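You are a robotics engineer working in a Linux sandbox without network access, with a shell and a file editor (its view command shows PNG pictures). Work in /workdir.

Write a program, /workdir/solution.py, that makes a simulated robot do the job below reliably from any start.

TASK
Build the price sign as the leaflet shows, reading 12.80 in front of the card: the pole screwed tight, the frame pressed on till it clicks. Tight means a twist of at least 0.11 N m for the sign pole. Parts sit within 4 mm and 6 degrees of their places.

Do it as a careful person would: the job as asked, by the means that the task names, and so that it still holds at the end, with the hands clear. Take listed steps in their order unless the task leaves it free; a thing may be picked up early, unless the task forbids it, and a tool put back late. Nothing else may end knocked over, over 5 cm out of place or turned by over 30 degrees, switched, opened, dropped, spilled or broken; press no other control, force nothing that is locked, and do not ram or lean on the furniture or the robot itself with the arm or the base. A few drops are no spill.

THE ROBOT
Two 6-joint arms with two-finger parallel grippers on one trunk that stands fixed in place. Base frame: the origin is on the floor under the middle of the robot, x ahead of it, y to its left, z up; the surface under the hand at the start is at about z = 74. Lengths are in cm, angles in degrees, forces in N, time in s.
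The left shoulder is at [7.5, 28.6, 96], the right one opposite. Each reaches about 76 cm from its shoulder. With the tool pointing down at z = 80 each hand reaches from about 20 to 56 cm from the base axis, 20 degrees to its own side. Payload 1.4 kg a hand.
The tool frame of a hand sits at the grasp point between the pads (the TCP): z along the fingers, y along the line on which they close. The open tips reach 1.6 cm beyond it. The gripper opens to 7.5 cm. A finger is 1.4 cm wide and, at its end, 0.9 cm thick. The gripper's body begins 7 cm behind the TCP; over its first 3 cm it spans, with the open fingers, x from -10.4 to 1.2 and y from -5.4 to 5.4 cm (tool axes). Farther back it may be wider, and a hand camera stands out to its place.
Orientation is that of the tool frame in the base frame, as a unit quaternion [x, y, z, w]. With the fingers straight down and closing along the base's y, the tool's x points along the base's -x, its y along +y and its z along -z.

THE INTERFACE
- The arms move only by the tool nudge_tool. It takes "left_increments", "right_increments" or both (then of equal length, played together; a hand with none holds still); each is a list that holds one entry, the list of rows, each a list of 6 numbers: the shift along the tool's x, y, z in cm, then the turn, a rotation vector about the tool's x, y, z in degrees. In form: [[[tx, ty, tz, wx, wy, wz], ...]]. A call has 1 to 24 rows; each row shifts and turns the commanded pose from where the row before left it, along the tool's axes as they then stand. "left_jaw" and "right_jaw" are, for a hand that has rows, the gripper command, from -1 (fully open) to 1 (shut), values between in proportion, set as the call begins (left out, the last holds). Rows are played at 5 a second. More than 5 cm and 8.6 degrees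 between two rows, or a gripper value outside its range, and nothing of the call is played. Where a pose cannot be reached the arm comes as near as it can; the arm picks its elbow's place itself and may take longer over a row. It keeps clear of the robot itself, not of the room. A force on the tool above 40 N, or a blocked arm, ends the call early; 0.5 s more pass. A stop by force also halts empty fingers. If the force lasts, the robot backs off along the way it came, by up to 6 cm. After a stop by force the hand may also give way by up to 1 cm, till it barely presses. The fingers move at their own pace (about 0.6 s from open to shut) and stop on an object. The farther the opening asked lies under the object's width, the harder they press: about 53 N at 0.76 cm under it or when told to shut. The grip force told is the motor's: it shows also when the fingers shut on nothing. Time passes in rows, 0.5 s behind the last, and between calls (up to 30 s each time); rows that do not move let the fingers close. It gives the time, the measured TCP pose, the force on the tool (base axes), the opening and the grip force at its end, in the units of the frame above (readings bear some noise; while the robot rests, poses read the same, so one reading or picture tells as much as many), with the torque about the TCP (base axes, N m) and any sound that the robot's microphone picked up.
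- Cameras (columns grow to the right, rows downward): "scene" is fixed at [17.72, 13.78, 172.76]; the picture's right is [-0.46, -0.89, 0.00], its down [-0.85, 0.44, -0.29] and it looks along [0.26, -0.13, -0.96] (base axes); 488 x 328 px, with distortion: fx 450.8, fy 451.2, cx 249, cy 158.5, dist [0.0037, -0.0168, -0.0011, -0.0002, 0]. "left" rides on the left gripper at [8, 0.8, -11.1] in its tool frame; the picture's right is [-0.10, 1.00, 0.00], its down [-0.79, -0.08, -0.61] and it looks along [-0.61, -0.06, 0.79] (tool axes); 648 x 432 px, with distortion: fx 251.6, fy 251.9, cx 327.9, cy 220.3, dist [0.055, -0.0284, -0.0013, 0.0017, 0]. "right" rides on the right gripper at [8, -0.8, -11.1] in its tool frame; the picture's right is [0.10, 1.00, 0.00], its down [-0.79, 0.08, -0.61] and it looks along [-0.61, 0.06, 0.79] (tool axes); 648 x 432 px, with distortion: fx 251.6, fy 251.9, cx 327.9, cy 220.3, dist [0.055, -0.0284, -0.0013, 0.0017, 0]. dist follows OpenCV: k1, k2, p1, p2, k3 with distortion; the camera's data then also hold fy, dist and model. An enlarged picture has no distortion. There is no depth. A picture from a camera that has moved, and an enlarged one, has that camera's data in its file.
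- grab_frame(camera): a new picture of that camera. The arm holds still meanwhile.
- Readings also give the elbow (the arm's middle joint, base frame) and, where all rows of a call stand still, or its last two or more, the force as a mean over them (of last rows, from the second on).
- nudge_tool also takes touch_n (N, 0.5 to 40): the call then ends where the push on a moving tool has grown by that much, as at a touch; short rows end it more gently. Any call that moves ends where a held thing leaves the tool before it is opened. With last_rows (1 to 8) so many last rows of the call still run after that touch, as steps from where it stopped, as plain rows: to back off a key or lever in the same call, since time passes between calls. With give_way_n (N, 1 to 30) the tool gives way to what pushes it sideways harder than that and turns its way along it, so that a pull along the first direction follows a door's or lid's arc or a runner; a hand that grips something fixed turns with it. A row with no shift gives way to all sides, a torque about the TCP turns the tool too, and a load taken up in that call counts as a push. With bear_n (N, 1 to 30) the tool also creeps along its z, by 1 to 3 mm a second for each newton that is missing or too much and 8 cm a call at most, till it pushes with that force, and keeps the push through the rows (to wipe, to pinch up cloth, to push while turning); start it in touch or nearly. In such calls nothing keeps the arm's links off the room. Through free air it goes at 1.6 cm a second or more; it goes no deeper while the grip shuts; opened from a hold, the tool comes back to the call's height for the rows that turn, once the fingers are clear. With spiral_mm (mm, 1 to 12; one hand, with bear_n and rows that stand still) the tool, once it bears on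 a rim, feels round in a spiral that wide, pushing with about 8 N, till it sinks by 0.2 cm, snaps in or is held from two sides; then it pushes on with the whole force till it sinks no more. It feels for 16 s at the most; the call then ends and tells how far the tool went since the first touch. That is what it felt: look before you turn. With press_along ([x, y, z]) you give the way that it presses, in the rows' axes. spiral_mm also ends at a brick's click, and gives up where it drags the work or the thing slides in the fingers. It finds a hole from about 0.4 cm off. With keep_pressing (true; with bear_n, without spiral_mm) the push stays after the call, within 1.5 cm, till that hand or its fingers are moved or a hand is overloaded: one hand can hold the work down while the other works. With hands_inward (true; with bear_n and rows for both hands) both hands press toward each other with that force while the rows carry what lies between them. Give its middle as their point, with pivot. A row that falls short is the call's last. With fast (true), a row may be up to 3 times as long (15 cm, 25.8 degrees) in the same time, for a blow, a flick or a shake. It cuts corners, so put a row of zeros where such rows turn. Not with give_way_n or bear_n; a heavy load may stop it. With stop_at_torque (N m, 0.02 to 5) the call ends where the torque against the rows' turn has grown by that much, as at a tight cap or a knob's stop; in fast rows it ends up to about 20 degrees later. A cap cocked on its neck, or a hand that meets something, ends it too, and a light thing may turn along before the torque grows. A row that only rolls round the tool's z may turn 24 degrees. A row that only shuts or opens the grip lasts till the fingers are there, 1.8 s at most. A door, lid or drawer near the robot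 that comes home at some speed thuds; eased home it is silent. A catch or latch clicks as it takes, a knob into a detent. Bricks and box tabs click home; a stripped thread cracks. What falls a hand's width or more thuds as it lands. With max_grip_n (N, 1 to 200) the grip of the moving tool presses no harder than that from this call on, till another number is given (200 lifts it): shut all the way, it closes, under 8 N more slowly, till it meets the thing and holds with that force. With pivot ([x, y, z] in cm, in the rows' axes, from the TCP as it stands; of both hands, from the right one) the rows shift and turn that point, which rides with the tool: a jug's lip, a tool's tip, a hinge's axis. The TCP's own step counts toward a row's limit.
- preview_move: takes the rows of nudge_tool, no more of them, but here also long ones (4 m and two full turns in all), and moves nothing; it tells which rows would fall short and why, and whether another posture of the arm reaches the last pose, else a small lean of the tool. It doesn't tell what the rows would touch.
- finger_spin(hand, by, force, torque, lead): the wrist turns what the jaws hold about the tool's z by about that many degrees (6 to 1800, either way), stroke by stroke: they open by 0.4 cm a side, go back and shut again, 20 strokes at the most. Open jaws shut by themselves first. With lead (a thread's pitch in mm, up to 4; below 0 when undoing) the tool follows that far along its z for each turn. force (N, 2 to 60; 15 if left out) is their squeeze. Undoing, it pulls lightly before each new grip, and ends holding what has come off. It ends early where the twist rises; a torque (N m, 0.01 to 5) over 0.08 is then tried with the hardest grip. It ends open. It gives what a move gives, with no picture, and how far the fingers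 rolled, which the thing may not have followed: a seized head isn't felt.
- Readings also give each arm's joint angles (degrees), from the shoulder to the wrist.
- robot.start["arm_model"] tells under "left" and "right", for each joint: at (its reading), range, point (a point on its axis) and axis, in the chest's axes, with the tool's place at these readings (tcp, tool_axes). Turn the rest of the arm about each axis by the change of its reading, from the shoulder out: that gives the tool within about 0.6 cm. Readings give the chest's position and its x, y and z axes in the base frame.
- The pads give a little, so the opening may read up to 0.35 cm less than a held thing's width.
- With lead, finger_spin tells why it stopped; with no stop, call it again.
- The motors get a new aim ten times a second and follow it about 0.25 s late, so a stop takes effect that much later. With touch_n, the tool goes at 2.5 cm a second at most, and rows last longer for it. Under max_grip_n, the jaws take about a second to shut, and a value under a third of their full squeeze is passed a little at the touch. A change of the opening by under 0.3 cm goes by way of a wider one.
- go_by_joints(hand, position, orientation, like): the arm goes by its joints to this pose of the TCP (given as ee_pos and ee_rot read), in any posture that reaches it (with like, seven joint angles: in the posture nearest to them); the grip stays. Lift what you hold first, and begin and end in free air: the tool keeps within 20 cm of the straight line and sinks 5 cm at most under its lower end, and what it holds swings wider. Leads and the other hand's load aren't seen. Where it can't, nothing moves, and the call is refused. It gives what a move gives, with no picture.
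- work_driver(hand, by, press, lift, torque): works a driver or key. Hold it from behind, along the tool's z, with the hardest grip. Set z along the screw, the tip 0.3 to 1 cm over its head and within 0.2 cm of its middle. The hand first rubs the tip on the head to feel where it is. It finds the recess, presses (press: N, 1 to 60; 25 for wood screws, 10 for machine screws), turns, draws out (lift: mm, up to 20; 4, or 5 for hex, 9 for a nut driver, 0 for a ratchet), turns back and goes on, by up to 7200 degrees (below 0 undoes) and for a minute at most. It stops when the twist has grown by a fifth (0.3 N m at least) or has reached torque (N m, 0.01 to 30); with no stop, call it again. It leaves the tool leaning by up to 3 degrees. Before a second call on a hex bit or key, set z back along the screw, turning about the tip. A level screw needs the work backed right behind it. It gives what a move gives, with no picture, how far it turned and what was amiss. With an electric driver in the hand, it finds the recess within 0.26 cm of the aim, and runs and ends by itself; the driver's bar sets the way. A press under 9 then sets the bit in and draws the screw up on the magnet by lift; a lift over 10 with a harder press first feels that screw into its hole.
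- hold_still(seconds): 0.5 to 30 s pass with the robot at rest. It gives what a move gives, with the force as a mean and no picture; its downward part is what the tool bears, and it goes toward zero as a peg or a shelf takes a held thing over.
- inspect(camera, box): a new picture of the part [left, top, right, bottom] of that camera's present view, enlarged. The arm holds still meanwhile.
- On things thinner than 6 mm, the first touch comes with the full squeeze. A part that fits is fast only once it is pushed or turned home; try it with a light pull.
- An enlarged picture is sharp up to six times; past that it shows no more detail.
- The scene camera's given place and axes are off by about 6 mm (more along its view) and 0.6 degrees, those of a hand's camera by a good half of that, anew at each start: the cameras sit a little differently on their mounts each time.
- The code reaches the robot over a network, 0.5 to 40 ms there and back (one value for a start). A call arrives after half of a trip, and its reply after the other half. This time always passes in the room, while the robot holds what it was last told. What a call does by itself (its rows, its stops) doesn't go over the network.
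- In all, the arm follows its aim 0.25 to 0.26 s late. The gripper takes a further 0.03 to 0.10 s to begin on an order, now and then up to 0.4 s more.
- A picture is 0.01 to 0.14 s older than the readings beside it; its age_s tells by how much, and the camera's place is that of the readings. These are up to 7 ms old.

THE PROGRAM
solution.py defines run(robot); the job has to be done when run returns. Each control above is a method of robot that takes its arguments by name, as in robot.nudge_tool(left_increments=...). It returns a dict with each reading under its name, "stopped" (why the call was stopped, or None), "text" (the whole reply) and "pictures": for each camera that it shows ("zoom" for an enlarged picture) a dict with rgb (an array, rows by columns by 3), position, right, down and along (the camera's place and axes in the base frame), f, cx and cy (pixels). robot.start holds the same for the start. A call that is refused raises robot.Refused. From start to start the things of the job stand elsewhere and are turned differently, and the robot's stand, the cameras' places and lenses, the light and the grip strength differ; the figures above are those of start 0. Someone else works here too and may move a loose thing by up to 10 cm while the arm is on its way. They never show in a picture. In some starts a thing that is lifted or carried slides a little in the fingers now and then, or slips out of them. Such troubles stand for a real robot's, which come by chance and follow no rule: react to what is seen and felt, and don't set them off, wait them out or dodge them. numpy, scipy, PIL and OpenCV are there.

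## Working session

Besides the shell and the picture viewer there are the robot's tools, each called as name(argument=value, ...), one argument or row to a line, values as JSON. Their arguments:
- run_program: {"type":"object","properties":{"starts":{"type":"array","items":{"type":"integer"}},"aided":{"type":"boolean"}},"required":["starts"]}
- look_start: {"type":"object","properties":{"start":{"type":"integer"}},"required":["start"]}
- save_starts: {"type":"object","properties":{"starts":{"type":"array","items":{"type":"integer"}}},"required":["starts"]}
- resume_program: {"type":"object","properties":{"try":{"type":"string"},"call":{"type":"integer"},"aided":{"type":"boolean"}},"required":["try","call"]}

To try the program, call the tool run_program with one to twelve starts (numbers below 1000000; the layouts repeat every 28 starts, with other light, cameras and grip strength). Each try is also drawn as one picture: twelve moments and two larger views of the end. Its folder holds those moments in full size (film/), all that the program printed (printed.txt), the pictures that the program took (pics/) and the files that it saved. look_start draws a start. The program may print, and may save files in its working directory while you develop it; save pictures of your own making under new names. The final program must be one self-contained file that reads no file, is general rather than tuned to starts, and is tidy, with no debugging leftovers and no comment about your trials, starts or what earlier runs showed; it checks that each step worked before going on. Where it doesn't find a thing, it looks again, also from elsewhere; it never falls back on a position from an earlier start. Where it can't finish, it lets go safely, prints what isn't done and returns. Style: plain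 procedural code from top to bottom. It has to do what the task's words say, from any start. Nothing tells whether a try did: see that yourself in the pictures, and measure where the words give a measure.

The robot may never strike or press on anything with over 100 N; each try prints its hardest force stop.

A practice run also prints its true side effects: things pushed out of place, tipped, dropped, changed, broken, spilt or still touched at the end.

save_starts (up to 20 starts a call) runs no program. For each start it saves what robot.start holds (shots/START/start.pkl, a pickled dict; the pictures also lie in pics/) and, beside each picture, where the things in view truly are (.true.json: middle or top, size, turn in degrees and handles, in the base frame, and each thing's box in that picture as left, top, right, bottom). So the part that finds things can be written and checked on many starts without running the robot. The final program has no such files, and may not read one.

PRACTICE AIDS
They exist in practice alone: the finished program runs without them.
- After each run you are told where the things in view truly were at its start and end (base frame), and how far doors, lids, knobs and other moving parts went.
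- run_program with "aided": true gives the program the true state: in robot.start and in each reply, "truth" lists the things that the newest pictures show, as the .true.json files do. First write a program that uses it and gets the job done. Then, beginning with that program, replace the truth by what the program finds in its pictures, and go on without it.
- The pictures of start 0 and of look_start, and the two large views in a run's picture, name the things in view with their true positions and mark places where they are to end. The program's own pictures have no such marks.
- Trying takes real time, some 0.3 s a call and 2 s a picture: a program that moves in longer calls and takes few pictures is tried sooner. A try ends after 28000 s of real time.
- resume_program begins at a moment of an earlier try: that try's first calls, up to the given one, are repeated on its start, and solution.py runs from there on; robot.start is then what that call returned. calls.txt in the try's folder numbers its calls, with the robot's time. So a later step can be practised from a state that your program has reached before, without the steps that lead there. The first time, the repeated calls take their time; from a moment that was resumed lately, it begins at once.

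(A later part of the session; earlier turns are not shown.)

```bash
cd /workdir; cat src/j_job.py
```

```text
# ---------------------------------------------------------------- the job

POLE_GRIP, BAR_GRIP, TILE_GRIP, CARD_GRIP = 7.7, 3.9, 5.2, 11.0


def sheet(w, k):
    """The four tiles and the card in their order: the thing, its grips, the place of its leading corner on the
    frame's top, its tilt as it enters, and how far inside the pocket's end that corner comes down."""
    if k < 4:
        grips = [(pointing((0, 0, TILE_GRIP), 180, lean), abs(lean - 30) / 100) for lean in (30, 22, 37, 45, 52, 60)]
        return w["tiles"][k], grips, (POCKETS[k], POCKET_Y, BAR_TOP), TILE, 10, 0.3
    grips = [(pointing((x, 0, CARD_GRIP), 180 - askew, lean), abs(lean - 40) / 100 + askew / 8 + (6 - x) / 20)
             for askew in (0, 7, 13, 19) for x in (6, 3) for lean in (40, 50, 60)]
    return "card", grips, (0, SLOT_Y, BAR_TOP), CARD, 4, 0.6


def tipped(place, size, tilt):
    """A sheet with its leading corner where it is when the sheet stands at that place, tipped about that corner."""
    return shift(*place) @ shift(size[0] / 2) @ spin(y=tilt) @ shift(-size[0] / 2)


def choose_for_sheet(w, k, frame):
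    name, grips, place, size, tilt, _ = sheet(w, k)
    ends = [raised(frame @ tipped(place, size, tilt), 2.8), raised(frame @ shift(*place), POCKET_FLOOR - BAR_TOP)]
    return choose(w, "right", name, grips, [(ends, 0)], 2.6)


def work_spot(w):
    """The place for the foot, near where it is, at which both arms can do all their work on the sign."""
    left, here, solids = true_chain(w, "left"), where(w, "foot")[:3, 3], obstacles(w, ["foot"])[1:]
    rim = np.array([(6 * np.cos(a), 6 * np.sin(a), 1, 0) for a in np.arange(0, 6.3, 0.2)])

    def hardships(spot):
        yield 2 * max(0, 1.2 - min(clearance(solids, shift(*(here + t * (spot - here))), rim) for t in (0.4, 0.7, 1)))
        heading = bearing(w, "left", spot)
        far = spot + apply(spin(z=heading), 1.2 * EX)
        yield strain(left, pointing(far + 18 * EZ, -90))
        for angle in (-95, -45, 0, 95):
            yield strain(left, pointing(far + 10 * EZ, heading + angle))
        trial, frame = copy_of(w), stand(*(spot + (BOSS_TOP + POLE_SHOULDER) * EZ), -90)
        add_node(trial, "frame", None, shift(y=-0.5) @ frame, FIXED, frame_shape())
        for k in range(4):
            yield choose_for_sheet(trial, k, shift(*apply(spin(z=bearing(w, "right", spot)), 1.2 * EX)) @ frame)[0]
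            del trial["nodes"][w["tiles"][k]]

    best = (np.inf, here)
    for move in sorted(((x, y, 0) for x in range(-16, 7, 2) for y in range(-8, 9, 2)), key=norm):
        cost = 0.1 * norm(move) + 1.4 * any(move)
        for hardship in hardships(here + move) if cost < best[0] else ():
            cost += min(hardship, 20)
            if cost > best[0]:
                break
        best = min(best, (cost, here + move), key=lambda entry: entry[0])
    say('spot', '%.1f' % best[0], best[1] - here)
    return best[1]


def place_foot(w):
    """Lifts the foot by its stud to where both arms reach it, if it isn't there."""
    hand, spot, foot = "left", work_spot(w), where(w, "foot")
    if norm(spot - foot[:3, 3]) < 1.5:
        return True
    heading = bearing(w, hand, foot[:3, 3]) - yaw_of(foot)
    grips = [(pointing((0, 0, 2.65), heading, lean) @ shift(z=-1.2), lean / 60) for lean in (0, 12, 24, 36)]
    end, weight = stand(*spot, yaw_of(foot)), (0, 0, 9)
    if not pick(w, hand, "foot", choose(w, hand, "foot", grips, [([end], 0)], 3)[1], 0.73, 3):
        return False
    line(w, hand, raised(where(w, hand), 0.6), 0.3, weight)
    line(w, hand, hand_for(w, hand, "foot", raised(end, 0.6)), 0.5, weight)
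    line(w, hand, raised(where(w, hand), TABLE - where(w, "foot")[2, 3]), 0.3)
    let_go(w, hand, "foot", None, 3, FIXED)
    set_down(w, "foot", stand(*where(w, "foot")[:2, 3], TABLE, -90))
    if vantage(w, hand, where(w, "foot")[:3, 3], 0, 16)[1].get("foot", 0) < 0.6:
        return find_again(w, hand, "foot") and False
    say('foot off', where(w, "foot")[:3, 3] - spot)
    return norm(where(w, "foot")[:3, 3] - spot) < 1.5


def turned_about(T, centre, angle):
    return stand(*centre, angle) @ shift(*-centre) @ T


def twist_tight(w, hand):
    """Turns the gripped pole by one stroke, bearing down so that the foot stays. Tells whether it is tight."""
    start, centre, press = where(w, hand), where(w, "foot")[:3, 3], (0, 0, -18)
    line(w, hand, start, 1, press)
    for angle in (-95, -190):
        if line(w, hand, turned_about(start, centre, angle), 1.5, press, stop_at_torque=0.2)["stopped"]:
            start = where(w, hand)
            line(w, hand, start, 1, press)
            twist = line(w, hand, turned_about(start, centre, -4), 0.5, press)[hand + "_wrist_torque"][2]
            say('twist', twist)
            return twist > 0.25
    return False


def start_pole(w):
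    """Takes the pole off its peg and sets it on the stud."""
    hand = "left"
    if not holds(w, hand, "pole"):
        pole = where(w, "pole")
        heading = bearing(w, hand, pole[:3, 3]) - yaw_of(pole)
        grips = [(pointing((0, 0, POLE_GRIP), heading + angle), abs(angle - 60 * (pole[0, 3] < 30)) / 300)
                 for angle in (0, 30, 60, 90, -40)]
        if not (pick(w, hand, "pole", choose(w, hand, "pole", grips, [([], 0)], 4.5)[1], 2.1, 4.5)
                and lift(w, hand, "pole")):
            return False
    heading = bearing(w, hand, where(w, "foot")[:3, 3]) + 95
    held = inv(where(w, "foot")) @ pointing((0, 0, 0), heading) @ relative(w, "pole", hand)[0]
    return enter(w, hand, "pole", "foot", stand(0, 0, STUD_TOP, yaw_of(held)), (0, 0, 0), (0.4, 0.4))


def screw_pole(w):
    hand, heading = "left", bearing(w, "left", where(w, "foot")[:3, 3])

    def grip_at(angle):
        return pointing(apply(where(w, "foot"), (BOSS_TOP + 0.2 + POLE_GRIP) * EZ), heading + angle)

    add_node(w, "pole", "foot", shift(z=BOSS_TOP + 0.2), (0.02, 0.02, 0.2, 0.3, 0.3, 0), pole_shape())
    for _ in range(9):
        if w["gap"][hand] > 3:
            line(w, hand, grip_at(0), 2)
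            line(w, hand, grip_at(95), 2)
            look(w, hand)
            settle(w, hand, grip_at(95), 0.1)
            set_jaw(w, hand, 0)
        tight = twist_tight(w, hand)
        line(w, hand, where(w, hand))
        set_jaw(w, hand, 3.6)
        loosen(w, "foot", (0.1, 0.1, 0, 0, 0, 0))
        if tight:
            add_node(w, "pole", "foot", shift(z=BOSS_TOP), (0.02, 0.02, 0.05, 0.2, 0.2, 0), pole_shape())
            line(w, hand, raised(where(w, hand), 5))
            return look(w, hand).get("foot", 0) > 0.5
    return False


def lay_on_board(w, hand):
    """Lays the lying frame along the peg board, where the hand can get at its decimal point."""
    down = -90 * np.sign(where(w, "frame")[2, 1])
    grips = [(shift(0, 0, 3.5) @ spin(x=down) @ pointing((x, 0, 0.6), heading, lean), lean / 60)
             for x in (-4.5, 4.5) for heading in (0, 180) for lean in (0, 15, 30)]
    ends = [([where(w, "board") @ spin(z=yaw) @ shift(0, 2.7 * np.sign(down), BOARD[2] + 1.5) @ spin(x=-down)
              @ shift(z=-3.5)], 0) for yaw in (90, -90)]
    _, G, (end,) = choose(w, hand, "frame", grips, ends, 4.5)
    if pick(w, hand, "frame", G, 2.0, 4.5) and lift(w, hand, "frame"):
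        travel(w, hand, hand_for(w, hand, "frame", raised(end, 3)))
        look(w, hand)
        settle(w, hand, hand_for(w, hand, "frame", raised(end, 3)), 0.2)
        line(w, hand, hand_for(w, hand, "frame", end), 0.4, (0, 0, -1))
        let_go(w, hand, "frame", None, 4.5, (0.3, 0.2, 0.3, 2, 2, 2))
        look(w, hand)


def bar_grips():
    return [(pointing((0, 0, BAR_GRIP), 0), 0), (pointing((0, 0, BAR_GRIP), 180), 1)]


def start_frame(w):
    """Sets the frame on the pole's pin, facing the robot if the wrist allows. A lying frame is taken by its
    decimal point, with the hand leaning one way before and the other way after."""
    hand = "left"
    if not holds(w, hand, "frame"):
        ends = [([where(w, "pole") @ stand(0, 0, z, yaw) for z in (POLE_SHOULDER, POLE_TOP + 2.8)],
                 bool(yaw) + abs(yaw) / 180) for yaw in sorted(range(-180, 180, 15), key=abs)]
        if where(w, "frame")[2, 2] > 0.7:
            grips, width, opening = bar_grips(), 2.95, 5.5
            grips += [(pointing((0, 0, BAR_GRIP), heading, 20), 2) for heading in (0, 180)]
        else:
            side, width, opening = -np.sign(where(w, "frame")[2, 1]), 1.3, 3.2
            grips = [(pointing((0, POCKET_Y, 5.35), 90 * side * np.sign(lean), lean) @ shift(z=-1.2), 0)
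                     for lean in (-48, -40, 50, 58, 65)]
        cost, G, w["frame end"] = choose(w, hand, "frame", grips, ends, opening)
        if cost > 8 and width < 2:
            lay_on_board(w, hand)
            return False
        if not (pick(w, hand, "frame", G, width, opening) and lift(w, hand, "frame")):
            return False
    mouth = stand(0, 0, POLE_TOP, yaw_of(inv(where(w, "pole")) @ w["frame end"][0]))
    return enter(w, hand, "frame", "pole", mouth, (0, 0, 0), (0.4, 0.4))


def press_frame(w):
    """Turns the frame on the pin till it faces the robot, gripping anew as needed, and presses it home."""
    hand, chain = "left", true_chain(w, "left")

    def on_pin(yaw, height=POLE_SHOULDER + 0.6):
        return where(w, "pole") @ stand(0, 0, height, yaw)

    def yaw_now():
        return yaw_of(relative(w, "frame", "pole")[0])

    def stroke(G):
        """The yaws through which that grip can turn the frame toward its goal."""
        goal = 0 if yaw_now() > -70 else -360
        yaws = np.linspace(yaw_now(), goal, int(abs(goal - yaw_now()) / 12) + 2)
        return yaws[:np.argmax([strain(chain, on_pin(yaw) @ G) > 1.5 for yaw in yaws] + [True])]

    def release():
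        loosen(w, "foot", (0.2, 0.2, 0, 0, 0, 0))
        let_go(w, hand, "frame", "pole", w["gap"][hand] + 2.2, (0.1, 0.1, 0.35, 1.5, 1.5, 2))
        insist(w, "frame", "pole", stand(0, 0, POLE_SHOULDER, yaw_now()), (0.05, 0.05, 9, 1, 1, 90))
        look(w, hand)
        return look(w, hand, outline(w, "frame")).get("frame", 0) > 0.45

    for _ in range(4):
        if holds(w, hand, "frame"):
            if abs(yaw_now()) < 5 and relative(w, "frame", hand)[0][2, 2] < -0.97:
                break
            line(w, hand, hand_for(w, hand, "frame", on_pin(yaw_now())), 0.15)
            release()
        G = max((G for G, _ in bar_grips()), key=lambda G: len(stroke(G)))
        if not pick(w, hand, "frame", G, 2.95, 5.5):
            return False
        say('stroke', stroke(G))
        for yaw in stroke(G)[1:]:
            line(w, hand, hand_for(w, hand, "frame", on_pin(yaw)), 1.5)
    else:
        return False
    for force in (6, 11, 16, 22):
        line(w, hand, hand_for(w, hand, "frame", on_pin(0, POLE_SHOULDER)), 0.15, (0, 0, -force))
        say('press', force, relative(w, "frame", "pole")[0][:3, 3], w["heard"])
        if "snap" in w["heard"] and force > 10:
            break
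    seen = release()
    show_in(w, 'frame', 'pole')
    return seen and abs(yaw_now()) < 4 and relative(w, "frame", "pole")[0][2, 3] < POLE_SHOULDER + 0.3


def fit_sheet(w, k):
    """Puts a tile or the card into its pocket in the frame, one corner first, and sets the frame straight by it."""
    hand, (name, _, place, size, tilt, inset) = "right", sheet(w, k)

    def press(offset, angle, push):
        T = where(w, "frame") @ shift(*offset) @ tipped(place, size, angle)
        line(w, hand, hand_for(w, hand, name, T), 0.25, where(w, "frame")[:3, :3] @ push)

    def standing_proud():
        return relative(w, name, "frame")[0][2, 3] - POCKET_FLOOR

    if not holds(w, hand, name):
        if not (pick(w, hand, name, choose_for_sheet(w, k, where(w, "frame"))[1], size[1], 2.6) and lift(w, hand, name)):
            return False
    loosen(w, "frame", (0.05, 0.05, 0.02, 0.2, 0.2, 0.5))
    mouth = shift(-inset) @ tipped(place, size, tilt)
    if not enter(w, hand, name, "frame", mouth, (size[0] / 2, 0, 0), (0.03, 0.4), inset + 0.2):
        return False
    press((0.1, 0, -0.65), tilt, (1, 0, -0.5))
    press((0.1, 0, -0.7), 0, (1, 0, -1.5))
    for dx, dy, force in ((0, 0, 3), (0.2, 0, 4), (-0.2, 0, 4), (0, 0.2, 5), (0, -0.2, 5), (0, 0, 7)):
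        press((dx, dy, -1.7), 0, (0, 0, -force))
        show_in(w, name, 'frame')
        if standing_proud() < 0.25:
            break
    else:
        return False
    askew = yaw_of(relative(w, "frame", "pole")[0])
    if abs(askew) > 2.5:
        say('SQUARING', askew)
        before = relative(w, name, "frame")[0]
        line(w, hand, turned_about(where(w, hand), where(w, "frame")[:3, 3], -askew), 0.3, (0, 0, -2))
        loosen(w, "frame", (0, 0, 0, 0, 0, abs(askew)))
        insist(w, name, "frame", before, (9, 9, 9, 90, 90, 1))
    let_go(w, hand, name, "frame", 2.2, (0.1, 0.1, 0.3, 2, 2, 1))
    seen = [look(w, hand), look(w, "left", outline(w, name))]
    show_in(w, name, 'frame')
    return max(matches.get(name, 0) for matches in seen) > 0.42 and standing_proud() < 0.35
```

```bash
cd /workdir; cat dev/hooks.py dev/run.py dev/m7.py dev/build.sh dev/ev.py dev/seg.sh dev/lib.py dev/mo.py; ls; nproc; ls tries 2>/dev/null | tail
```

```text
# ---- dev hooks
import pickle, time, os, copy, traceback
np.set_printoptions(precision=2,suppress=True,linewidth=200)
exec_dbg=None
DEV={'n':0,'calls':0,'truth':{},'views':[],'log':None,'clock':0}
def say(*a):
    if DEV['log'] is None: DEV['log']=open('log.txt','a')
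    print('[%d %.0f]'%(DEV['calls'],DEV['clock']),*a,file=DEV['log'],flush=True)
class Spy:
    def __init__(s,r): s.r=r; s.start=r.start; s.Refused=r.Refused; s.keep(r.start)
    def keep(s,x):
        if isinstance(x.get('truth'),list):
            for t in x['truth']: DEV['truth'][t['name']]=t
        DEV['clock']=x.get('clock',DEV['clock'])
    def __getattr__(s,n):
        def call(**k):
            x=getattr(s.r,n)(**k); DEV['calls']+=1; s.keep(x); DEV['last']=x
            opt={a:b for a,b in k.items() if 'increments' not in a and 'jaw' not in a}
            extra=[l for l in x['text'].split('\n') if l.strip() and not l.startswith(('left_','right_','chest','clock','truth','left joints allow','right joints allow','stops so far'))]
            if n not in('inspect','grab_frame') and extra: say(' ',n,opt,'|','STOP' if x.get('stopped') else '',' '.join(extra)[:300],[k for k in x if not k.startswith(('left_','right_','chest','clock','truth','left joints allow','right joints allow','text','stopped','pictures'))])
            return x
        return call
_observe=observe
def observe(w,view,names,*a,**k):
    t=time.time(); m=_observe(w,view,names,*a,**k)
    if 'id' not in view: DEV['n']+=1; view['id']=DEV['n']; view['used']=[]
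    view['used']+= [n for n in m if n not in view['used']]
    B=bodies_in(w,view,view['used']); cv2.imwrite('o%03d.jpg'%view['id'],overlay(view,B,len(view['used'])))
    allnames=list(view['used'])+[n for n in known(w) if n not in view['used']]
    pickle.dump({'rgb':view['rgb'],'f':view['f'],'centre':view['centre'],'size':view['size'],'camera':view['camera'],'cam':where(w,view['camera']),'match':m,'poses':{n:b[1] for n,b in zip(allnames,B)}},open('v%03d.pkl'%view['id'],'wb'))
    say('obs',view['id'],view['camera'][0],'f%.0f'%view['f'],' '.join('%s=%.2f'%(n.replace(' finger ','F').replace('left','l').replace('right','r').replace(' ',''),x) for n,x in m.items()),'%.1fs'%(time.time()-t))
    return m
def checkpoint(w,tag):
    pickle.dump(({k:v for k,v in w.items() if k!='robot'},DEV['calls']),open('ck_%s.pkl'%tag,'wb')); 
def restore(robot,path):
    w,DEV['calls']=pickle.load(open(path,'rb')); w['robot']=robot; note(w,robot.start); return w
def show(w,*names):
    for n in names:
        T=where(w,n); say('   ',n,T[:3,3],'yaw %.1f'%yaw_of(T),'up',np.degrees(T[:2,2]))
def tell(*names):
    for n in names:
        t=DEV['truth'].get(n)
        if t: say('    TRUE',n,t['centre'],t['yaw'],t['tilt'],t['foot_top_z'])
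def force(hand):
    x=DEV['last']; return x.get(hand+'_mean force',x.get(hand+'_force')),x.get(hand+'_wrist_torque')
def overlay(view, bodies, used, scale=1, gamma=0.7):
    im=(255*(view['rgb']/255.)**gamma).astype('u1')[:,:,::-1]
    im=cv2.resize(im,None,fx=scale,fy=scale,interpolation=cv2.INTER_CUBIC)
    cols=[(0,255,0),(0,0,255),(255,0,255),(255,128,0),(0,200,255)]
    for k in range(used):
        for u in edges_in_view(view,bodies,k)['uv']:
            cv2.circle(im,tuple(np.rint(((u+.5)*scale-.5)*8).astype(int).tolist()),6,cols[k%5],-1,cv2.LINE_AA,3)
    return im
def contact_sheet(path, ims, cols=2, W=None):
    if W: ims=[cv2.resize(i,None,fx=min(W/i.shape[1],W*0.675/i.shape[0]),fy=min(W/i.shape[1],W*0.675/i.shape[0]),interpolation=cv2.INTER_AREA) for i in ims]
    h=max(i.shape[0] for i in ims); w=max(i.shape[1] for i in ims)
    ims=[np.pad(i,((0,h-i.shape[0]),(0,w-i.shape[1]),(0,0))) for i in ims]
    while len(ims)%cols: ims.append(np.zeros_like(ims[0]))
    cv2.imwrite(path,np.vstack([np.hstack(ims[i:i+cols]) for i in range(0,len(ims),cols)]))
def show_in(w,n,p):
    T=relative(w,n,p)[0]; say('    in',p,n,T[:3,3],turn_of(T[:3,:3]))


def run(robot):
    try: main(Spy(robot))
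    except Exception: say(traceback.format_exc()); print(traceback.format_exc()[-600:])
def main(robot):
    w=new_world(robot)
    steps=[(survey,),(place_foot,),(start_pole,),(screw_pole,),(start_frame,),(press_frame,)]+[(fit_sheet,k) for k in range(5)]
    for f,*a in steps:
        for t in range(3):
            ok=f(w,*a); say('STEP',f.__name__,*a,ok)
            if ok: break
        else: print('FAILED',f.__name__,a); return
        checkpoint(w,f.__name__+''.join(map(str,a)))
    stand_by(w,'right'); look(w,'left'); look(w,'right'); print('done')
#!/bin/bash
# usage: dev/build.sh [extra files...]  -> solution.py
cd /workdir; cat src/*.py "$@" > solution.py; python3 -m py_compile solution.py && wc -l solution.py
import sys,re,glob
for d in sorted(glob.glob('/workdir/runs/%s_start%s'%(sys.argv[1],sys.argv[2] if len(sys.argv)>2 else '*'))):
    out=[];pecks=0
    for l in open(d+'/log.txt'):
        m=re.match(r'\[(\d+) (\d+)\] +(.*)',l)
        if not m: out.append(l.strip()[:100]); continue
        c,t,x=m.groups(); x=re.sub(r' +',' ',x).replace('[ ','[').replace(' ]',']')
        v=[float(a) for a in re.findall(r'-?\d+\.\d*',x)]
        if x.startswith('above'):
            pecks+=1
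            if pecks==1 and (max(map(abs,v[3:6]))>.35 or max(map(abs,v[6:9]))>3.5): out.append(f'@{c} slid '+x.split('slid ')[1])
        elif x.startswith('STEP'):
            p=x.split(); n=p[1].replace('fit_sheet','s').replace('start_','').replace('_','')+(p[2] if len(p)>3 else '')
            if p[-1]!='True' or pecks>1: out.append(f'@{c} {n}'+('' if p[-1]=='True' else ':FAIL')+(f' x{pecks}' if pecks>1 else ''))
            pecks=0
        elif x.startswith('REFIT'):
            if v[1]>.62 and (max(map(abs,v[2:5]))>.6 or max(map(abs,v[5:8]))>3): out.append(f'@{c} refit {x.split()[1]} {v[1]} '+' '.join('%.1f'%a for a in v[2:]))
        elif re.match('MOVED|FIND|DROP|SQUAR|NOT ',x) or 'STOP' in x and 'torque' not in x or 'heard' in x and 'snap' not in x: out.append(f'@{c} '+x[:70])
        elif x.startswith('spot') and any(v[1:]): out.append('spot %d %d'%tuple(v[1:3]))
        elif x.startswith('twist'): out.append('tw %.2f'%v[0])
    print(d.split('start')[-1],'|','; '.join(out))
#!/bin/bash
# dev/seg.sh run start from to [exclude-regex] [width]
awk -v a=$3 -v b=$4 '{c=substr($1,2)+0} c>=a&&c<=b' /workdir/runs/$1_start$2/log.txt | grep -v -E -e "${5:-try |coarse}" | sed 's/^\[\([0-9]*\) [0-9]*\] */\1 /; s/tile[0-9]=[0-9.]* //g; s/ [0-9.]*s$//' | tr -s ' ' | sed 's/\[ /[/g; s/ \]/]/g; s/\([ =\[-]\)0\./\1./g' | cut -c1-${6:-120}
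import pickle,glob,json,time,sys,os
for f in sorted(glob.glob('/workdir/src/*.py'))+['/workdir/dev/dbg.py']: exec(compile(open(f).read(),f,'exec'))
np.set_printoptions(precision=2,suppress=True,linewidth=200)
def loadv(path):
    d=pickle.load(open(path,'rb')); d['tones']=cv2.GaussianBlur(np.log(d['rgb'].astype(np.float32)+16),(0,0),.8); return d
def bundle(build,p0,sp,items,stages=(8,6,4,3,3),sg=(1,1,1,5,5,5)):
    """items: dicts view, T (camera frame), others [(shape,T)]"""
    p=np.array(p0,float); n=len(p); sg=np.array(sg,float)
    for far in stages:
        sh=build(p); shd=[build(p+1e-5*e) for e in np.eye(n)]; data=[]
        for i,it in enumerate(items):
            v,T=it['view'],it['T']; e=edges_in_view(v,[(sh,T)]+it['others'],0)
            if not len(e['uv']): continue
            eye=inv(T)[:3,3]; base=shown_edges(sh,eye); idx=np.abs(base[None,:,:3]-e['points'][:,None]).sum(2).argmin(1)
            Jp=np.zeros((len(idx),n))
            for j,s in enumerate(shd):
                b=shown_edges(s,eye)
                if b.shape==base.shape: Jp[:,j]=(e['rate'][:,:3]*(b[idx,:3]-base[idx,:3])).sum(1)*1e5
            G,S=edge_profiles(v,e['uv'],e['normal'],e['sign'],far); data.append((i,np.c_[Jp,e['rate']],G,S,e['weight']))
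        N=n+6*len(items); x=np.zeros(N); prior=np.r_[sp,np.tile(sg,len(items))]; cur=np.r_[p-p0,np.zeros(N-n)]
        for sigma in np.geomspace(max(1,far/2.5),max(1,far/6),6):
            H=np.diag(1/prior**2); b=-(cur+x)/prior**2; tot=hit=0; rs=[]
            for i,J,G,S,W in data:
                ix=np.r_[np.arange(n),n+6*i+np.arange(6)]
                miss=S-(J@x[ix])[:,None]; like=G*np.exp(-.5*(miss/sigma)**2); t=like.sum(1)
                tr=W*t/(t+.15)/sigma**2*.25; r=(like*miss).sum(1)/(t+1e-9)
                H[np.ix_(ix,ix)]+=(J*tr[:,None]).T@J; b[ix]+=J.T@(tr*r); tot+=W.sum(); hit+=(W*like.max(1)).sum(); rs.append(r[t>.3]); items[i]['m']=(W*like.max(1)).sum()/W.sum()
            x+=np.linalg.solve(H,b)
        p=p+x[:n]
        for i,it in enumerate(items): it['T']=nudged(it['T'],x[n+6*i:n+6*i+6])
        print(far,'match %.3f rms %.2f'%(hit/tot,np.concatenate(rs).std()),np.round(p,3).tolist())
    print('sd',np.round(np.sqrt(np.diag(np.linalg.inv(H))[:n]),3).tolist())
    return p
def crop(it,shape,scale=None,size=(430,290)):
    v=it['view']; e=edges_in_view(v,[(shape,it['T'])]+it['others'],0); lo,hi=e['uv'].min(0)-10,e['uv'].max(0)+10
    s=min(size[0]/(hi-lo)[0],size[1]/(hi-lo)[1]); im=overlay(v,[(shape,it['T'])]+it['others'],1,scale=s)
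    c=((lo+hi)/2*s).astype(int); im=cv2.copyMakeBorder(im,400,400,400,400,0); return im[400+c[1]-size[1]//2:400+c[1]+size[1]//2,400+c[0]-size[0]//2:400+c[0]+size[0]//2]
import sys,cv2,numpy as np
out=sys.argv[1]; cols=int(sys.argv[2]); W=int(sys.argv[3]); fs=sys.argv[4:]
ims=[]
for f in fs:
    im=cv2.imread(f); H=int(W*2/3)
    im=cv2.resize(im,(W,H),interpolation=cv2.INTER_AREA if im.shape[1]>W else cv2.INTER_CUBIC)
    cv2.putText(im,'/'.join([f.split('/')[1] if f.startswith('runs') else '',f.split('/')[-1]]),(3,14),0,0.45,(0,0,255),1); ims.append(im)
while len(ims)%cols: ims.append(np.zeros_like(ims[0]))
cv2.imwrite(out,np.vstack([np.hstack(ims[i:i+cols]) for i in range(0,len(ims),cols)]))
__pycache__
dev
pics
runs
shots
solution.py
src
src_v1
start0
2
```

```bash
cd /workdir; ls runs | tail -12; cat > dev/ms.py <<'E'
import sys,re,glob,collections,numpy as np
D=collections.defaultdict(list)
for d in sorted(glob.glob('/workdir/runs/%s_start*'%sys.argv[1])):
    if d.split('start')[-1] in sys.argv[2:]: continue
    for l in open(d+'/log.txt'):
        m=re.match(r'\[\d+ \d+\] obs \d+ (\w) f(\d+) (.*)',l)
        if m:
            for n,x in re.findall(r'(\S+)=([\d.]+)',m.group(3)): D[(re.sub(r'tile\d','tile',n),'wide' if int(m.group(2))<300 else 'zoom')].append(float(x))
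for k in sorted(D): print(k,len(D[k]),np.percentile(D[k],[1,5,10,25,50,75,90]).round(2))
E
python3 dev/ms.py 026 35 46; cat runs/026_start28/printed.txt | head; ls runs/026_start28 | grep -v -E '^(o|v)[0-9]' ; tail -2 runs/026_start28/log.txt; du -sh runs; df -h /workdir | tail -1
```

```text
023_start13
024_start13
024_start6
025_start21
026_start28
026_start29
026_start30
026_start31
026_start35
026_start36
026_start38
026_start46
('board', 'wide') 340 [0.58 0.69 0.74 0.79 0.82 0.85 0.88]
('board', 'zoom') 147 [0.5  0.58 0.67 0.74 0.79 0.82 0.84]
('card', 'wide') 177 [0.44 0.52 0.59 0.7  0.81 0.88 0.94]
('card', 'zoom') 157 [0.27 0.6  0.7  0.81 0.86 0.92 0.97]
('easel', 'wide') 192 [0.64 0.72 0.74 0.8  0.83 0.86 0.89]
('easel', 'zoom') 164 [0.7  0.74 0.78 0.85 0.88 0.91 0.94]
('foot', 'wide') 314 [0.68 0.75 0.77 0.8  0.84 0.86 0.88]
('foot', 'zoom') 119 [0.62 0.68 0.7  0.73 0.85 0.94 0.97]
('frame', 'wide') 307 [0.42 0.65 0.7  0.76 0.8  0.84 0.88]
('frame', 'zoom') 301 [0.38 0.59 0.71 0.76 0.8  0.83 0.86]
('lF-1', 'zoom') 6 [0.79 0.8  0.82 0.84 0.87 0.89 0.89]
('lF1', 'zoom') 6 [0.57 0.6  0.64 0.75 0.88 0.9  0.9 ]
('pole', 'wide') 196 [0.24 0.47 0.56 0.6  0.65 0.69 0.74]
('pole', 'zoom') 178 [0.36 0.48 0.55 0.62 0.69 0.76 0.84]
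('rF-1', 'zoom') 6 [0.77 0.78 0.79 0.82 0.86 0.88 0.9 ]
('rF1', 'zoom') 6 [0.7  0.73 0.77 0.85 0.86 0.88 0.88]
('rack', 'wide') 209 [0.61 0.67 0.7  0.74 0.79 0.84 0.91]
('rack', 'zoom') 152 [0.67 0.72 0.73 0.77 0.8  0.85 0.9 ]
('tile', 'wide') 1024 [0.34 0.49 0.54 0.63 0.73 0.83 0.89]
('tile', 'zoom') 966 [0.39 0.54 0.59 0.68 0.75 0.81 0.86]
done
calls.txt
ck_fit_sheet0.pkl
ck_fit_sheet1.pkl
ck_fit_sheet2.pkl
ck_fit_sheet3.pkl
ck_fit_sheet4.pkl
ck_place_foot.pkl
ck_press_frame.pkl
ck_screw_pole.pkl
ck_start_frame.pkl
ck_start_pole.pkl
ck_survey.pkl
film
film.png
log.txt
pics
printed.txt
solution.py
[389 500] obs 116 l f252 foot=0.84 frame=0.75 board=0.83 pole=0.68 rack=0.81 tile0=0.77 tile1=0.55 tile2=0.60 tile3=0.86 tile4=0.69 tile5=0.62 tile6=0.79 easel=0.83 card=0.76 0.6s
[390 500] obs 117 r f252 foot=0.86 frame=0.77 board=0.87 pole=0.75 rack=0.78 tile0=0.91 tile1=0.75 tile2=0.81 tile3=0.78 tile4=0.87 tile5=0.66 tile6=0.54 easel=0.86 card=0.80 0.9s
4.9G	runs
/dev/vda        252G  6.4G   75G   8% /
```

```bash
cd /workdir; python3 dev/ev.py 026 | cut -c1-400; grep -h "press " runs/026_start28/log.txt runs/026_start29/log.txt runs/026_start30/log.txt | cut -c1-100
```

```text
28 | tw 0.33; @387 s4 x2
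29 | tw 0.39
30 | tw 0.42
31 | spot -6 2; @119 pole x2; tw 0.59; @281 slid [0.61 0. 0.17 0.03 0.66 -0.59]; @331 s0 x3; @441 s2 x2; @571 s4 x3
35 | spot -10 4; tw 0.43; @160 FIND AGAIN frame frame; @167 frame:FAIL; @213 FIND AGAIN frame foot; @224 pressframe:FAIL; @230 FIND AGAIN frame foot; @241 pressframe:FAIL; @247 FIND AGAIN frame foot; @258 pressframe:FAIL
36 | spot -4 4; @113 pole x2; tw 0.48; @321 s1 x2
38 | tw 0.41; @240 s0 x2; @316 s1:FAIL x3
46 | spot -16 4; tw 0.39; @163 refit frame 0.78 -0.8 1.1 0.0 0.0 0.0 -12.8; @163 refit board 0.81 -0.7 1.0 -0.0 0.0 -0.0 -0.8; @165 FIND AGAIN frame frame; @167 refit rack 0.67 -0.9 -1.1 0.0 0.0 -0.0 -3.1; @172 refit board 0.81 -2.1 0.4 -0.0 -0.0 -0.0 -0.1; @174 refit board 0.67 -3.2 -0.5 -0.0 0.0 0.0 -1.4; @176 MOVED board [0.96 -0.59 0.04 0.02 0.02 179.96]; @181 frame:FAIL; @465 s0:FAIL x9; @615
[160 270] press 6 [ 0.   -0.06  8.97] snap
[161 271] press 11 [ 0.16 -0.07  8.84] snap
[186 290] press 6 [ 0.12 -0.06  9.09] snap
[187 291] press 11 [ 0.13 -0.1   9.05] snap
[183 280] press 6 [-0.06  0.09  8.95] snap
[184 281] press 11 [ 0.05 -0.    8.91] snap
```

```bash
cd /workdir; python3 -c "
import cv2
im=cv2.imread('runs/026_start31/film.png'); print(im.shape)
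h=im.shape[0]; cv2.imwrite('/tmp/a.png',im[int(h*0.58):])
"; ls runs/026_start31/film | head -20
```

```text
(1000, 1280, 3)
00_0s.png
01_26s.png
02_66s.png
03_99s.png
04_124s.png
05_158s.png
06_201s.png
07_255s.png
08_316s.png
09_434s.png
10_540s.png
11_664s.png
```

View /tmp/a.png

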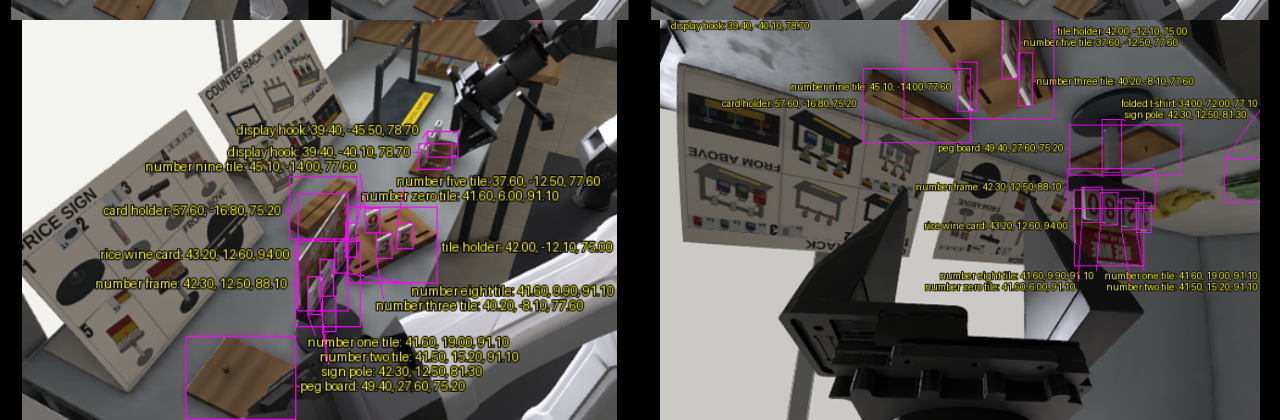

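```bash
cd /workdir; cp -r src src_v2; python3 - <<'E'
import json,glob
f=sorted(glob.glob('shots/3/pics/*scene*.true.json'))[0]
d=json.load(open(f)); 
for t in (d if isinstance(d,list) else d['things']): print(t['name'],t.get('centre'),t.get('size'),t.get('yaw'))
E
cat dev/lay.py; python3 - <<'E'
import sys; sys.path.insert(0,'/workdir/dev')
E
```

```text
number one tile [42.5, -18.4, 77.6] [3.4, 0.6, 6.2] -120.0
number two tile [34.9, -17.0, 77.6] [3.4, 0.6, 6.2] -120.0
number eight tile [42.8, -3.5, 77.6] [3.4, 0.6, 6.2] -120.0
number zero tile [47.7, -9.4, 77.6] [3.4, 0.6, 6.2] -120.0
rice wine card [57.7, -16.8, 80.5] [16.4, 0.3, 12.0] -100.0
sign pole [44.4, 27.7, 80.4] [2.2, 2.2, 10.5] -91.0
number frame [57.0, 27.4, 78.2] [17.6, 3.0, 6.1] -127.0
display hook [39.4, -50.9, 78.7] [2.6, 7.8, 5.1] -90.0
display hook [39.4, -45.5, 78.7] [2.6, 7.8, 5.1] -90.0
chalk box [37.6, -63.5, 79.3] [5.0, 2.2, 10.6] -95.0
display hook [39.4, -40.1, 78.7] [2.6, 7.8, 5.1] -90.0
hook holder [41.4, -45.5, 76.8] [16.0, 7.5, 5.6] -90.0
paper clip box [38.6, -72.5, 78.4] [5.2, 2.2, 8.8] -87.0
counter rack [56.9, -65.5, 83.5] [31.0, 13.5, 19.1] -90.0
crayon box [39.1, -81.5, 79.7] [5.4, 1.8, 11.4] -84.0
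folded t-shirt [34.0, 72.0, 77.1] [18.9, 22.9, 2.1] -89.0
import json,glob,pickle,numpy as np
def layouts():
    out={}
    for s in sorted(int(x.split('/')[3]) for x in glob.glob('/workdir/shots/*/start.pkl')):
        th={}
        for c in ['scene','left','right']:
            for t in json.load(open(f'/workdir/shots/{s}/pics/000_{c}.true.json'))['things']: th[t['name']]=t
        d={}
        a,b=np.array(th['number eight tile']['centre']),np.array(th['number one tile']['centre']); yaw=th['number one tile']['yaw']
        Y=np.array([-np.sin(np.radians(yaw)),np.cos(np.radians(yaw)),0]); X=np.array([Y[1],-Y[0],0])
        c=(a+b)/2+1.3*X; d['holder']=(c[0],c[1],74,yaw)
        t=th['rice wine card']; d['card']=(*t['centre'][:2],74,t['yaw'])
        t=th['sign pole']; d['pole']=(*t['centre'][:2],75.2,t['yaw']); a=np.radians(t['yaw']); d['board']=(t['centre'][0]-5*np.sin(a),t['centre'][1]+5*np.cos(a),74,t['yaw'])
        d['frame']=th['number frame']
        if 'sign foot' in th: f=th['sign foot']['centre'][:2]
        elif 'chalk box' in th: f=np.array(th['chalk box']['centre'][:2])+[10.5,74]
        else: f={12:(38.1,.5),27:(48.1,10.5)}[s]
        d['foot']=(f[0],f[1],74,-90); out[s]=d
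    return out
```

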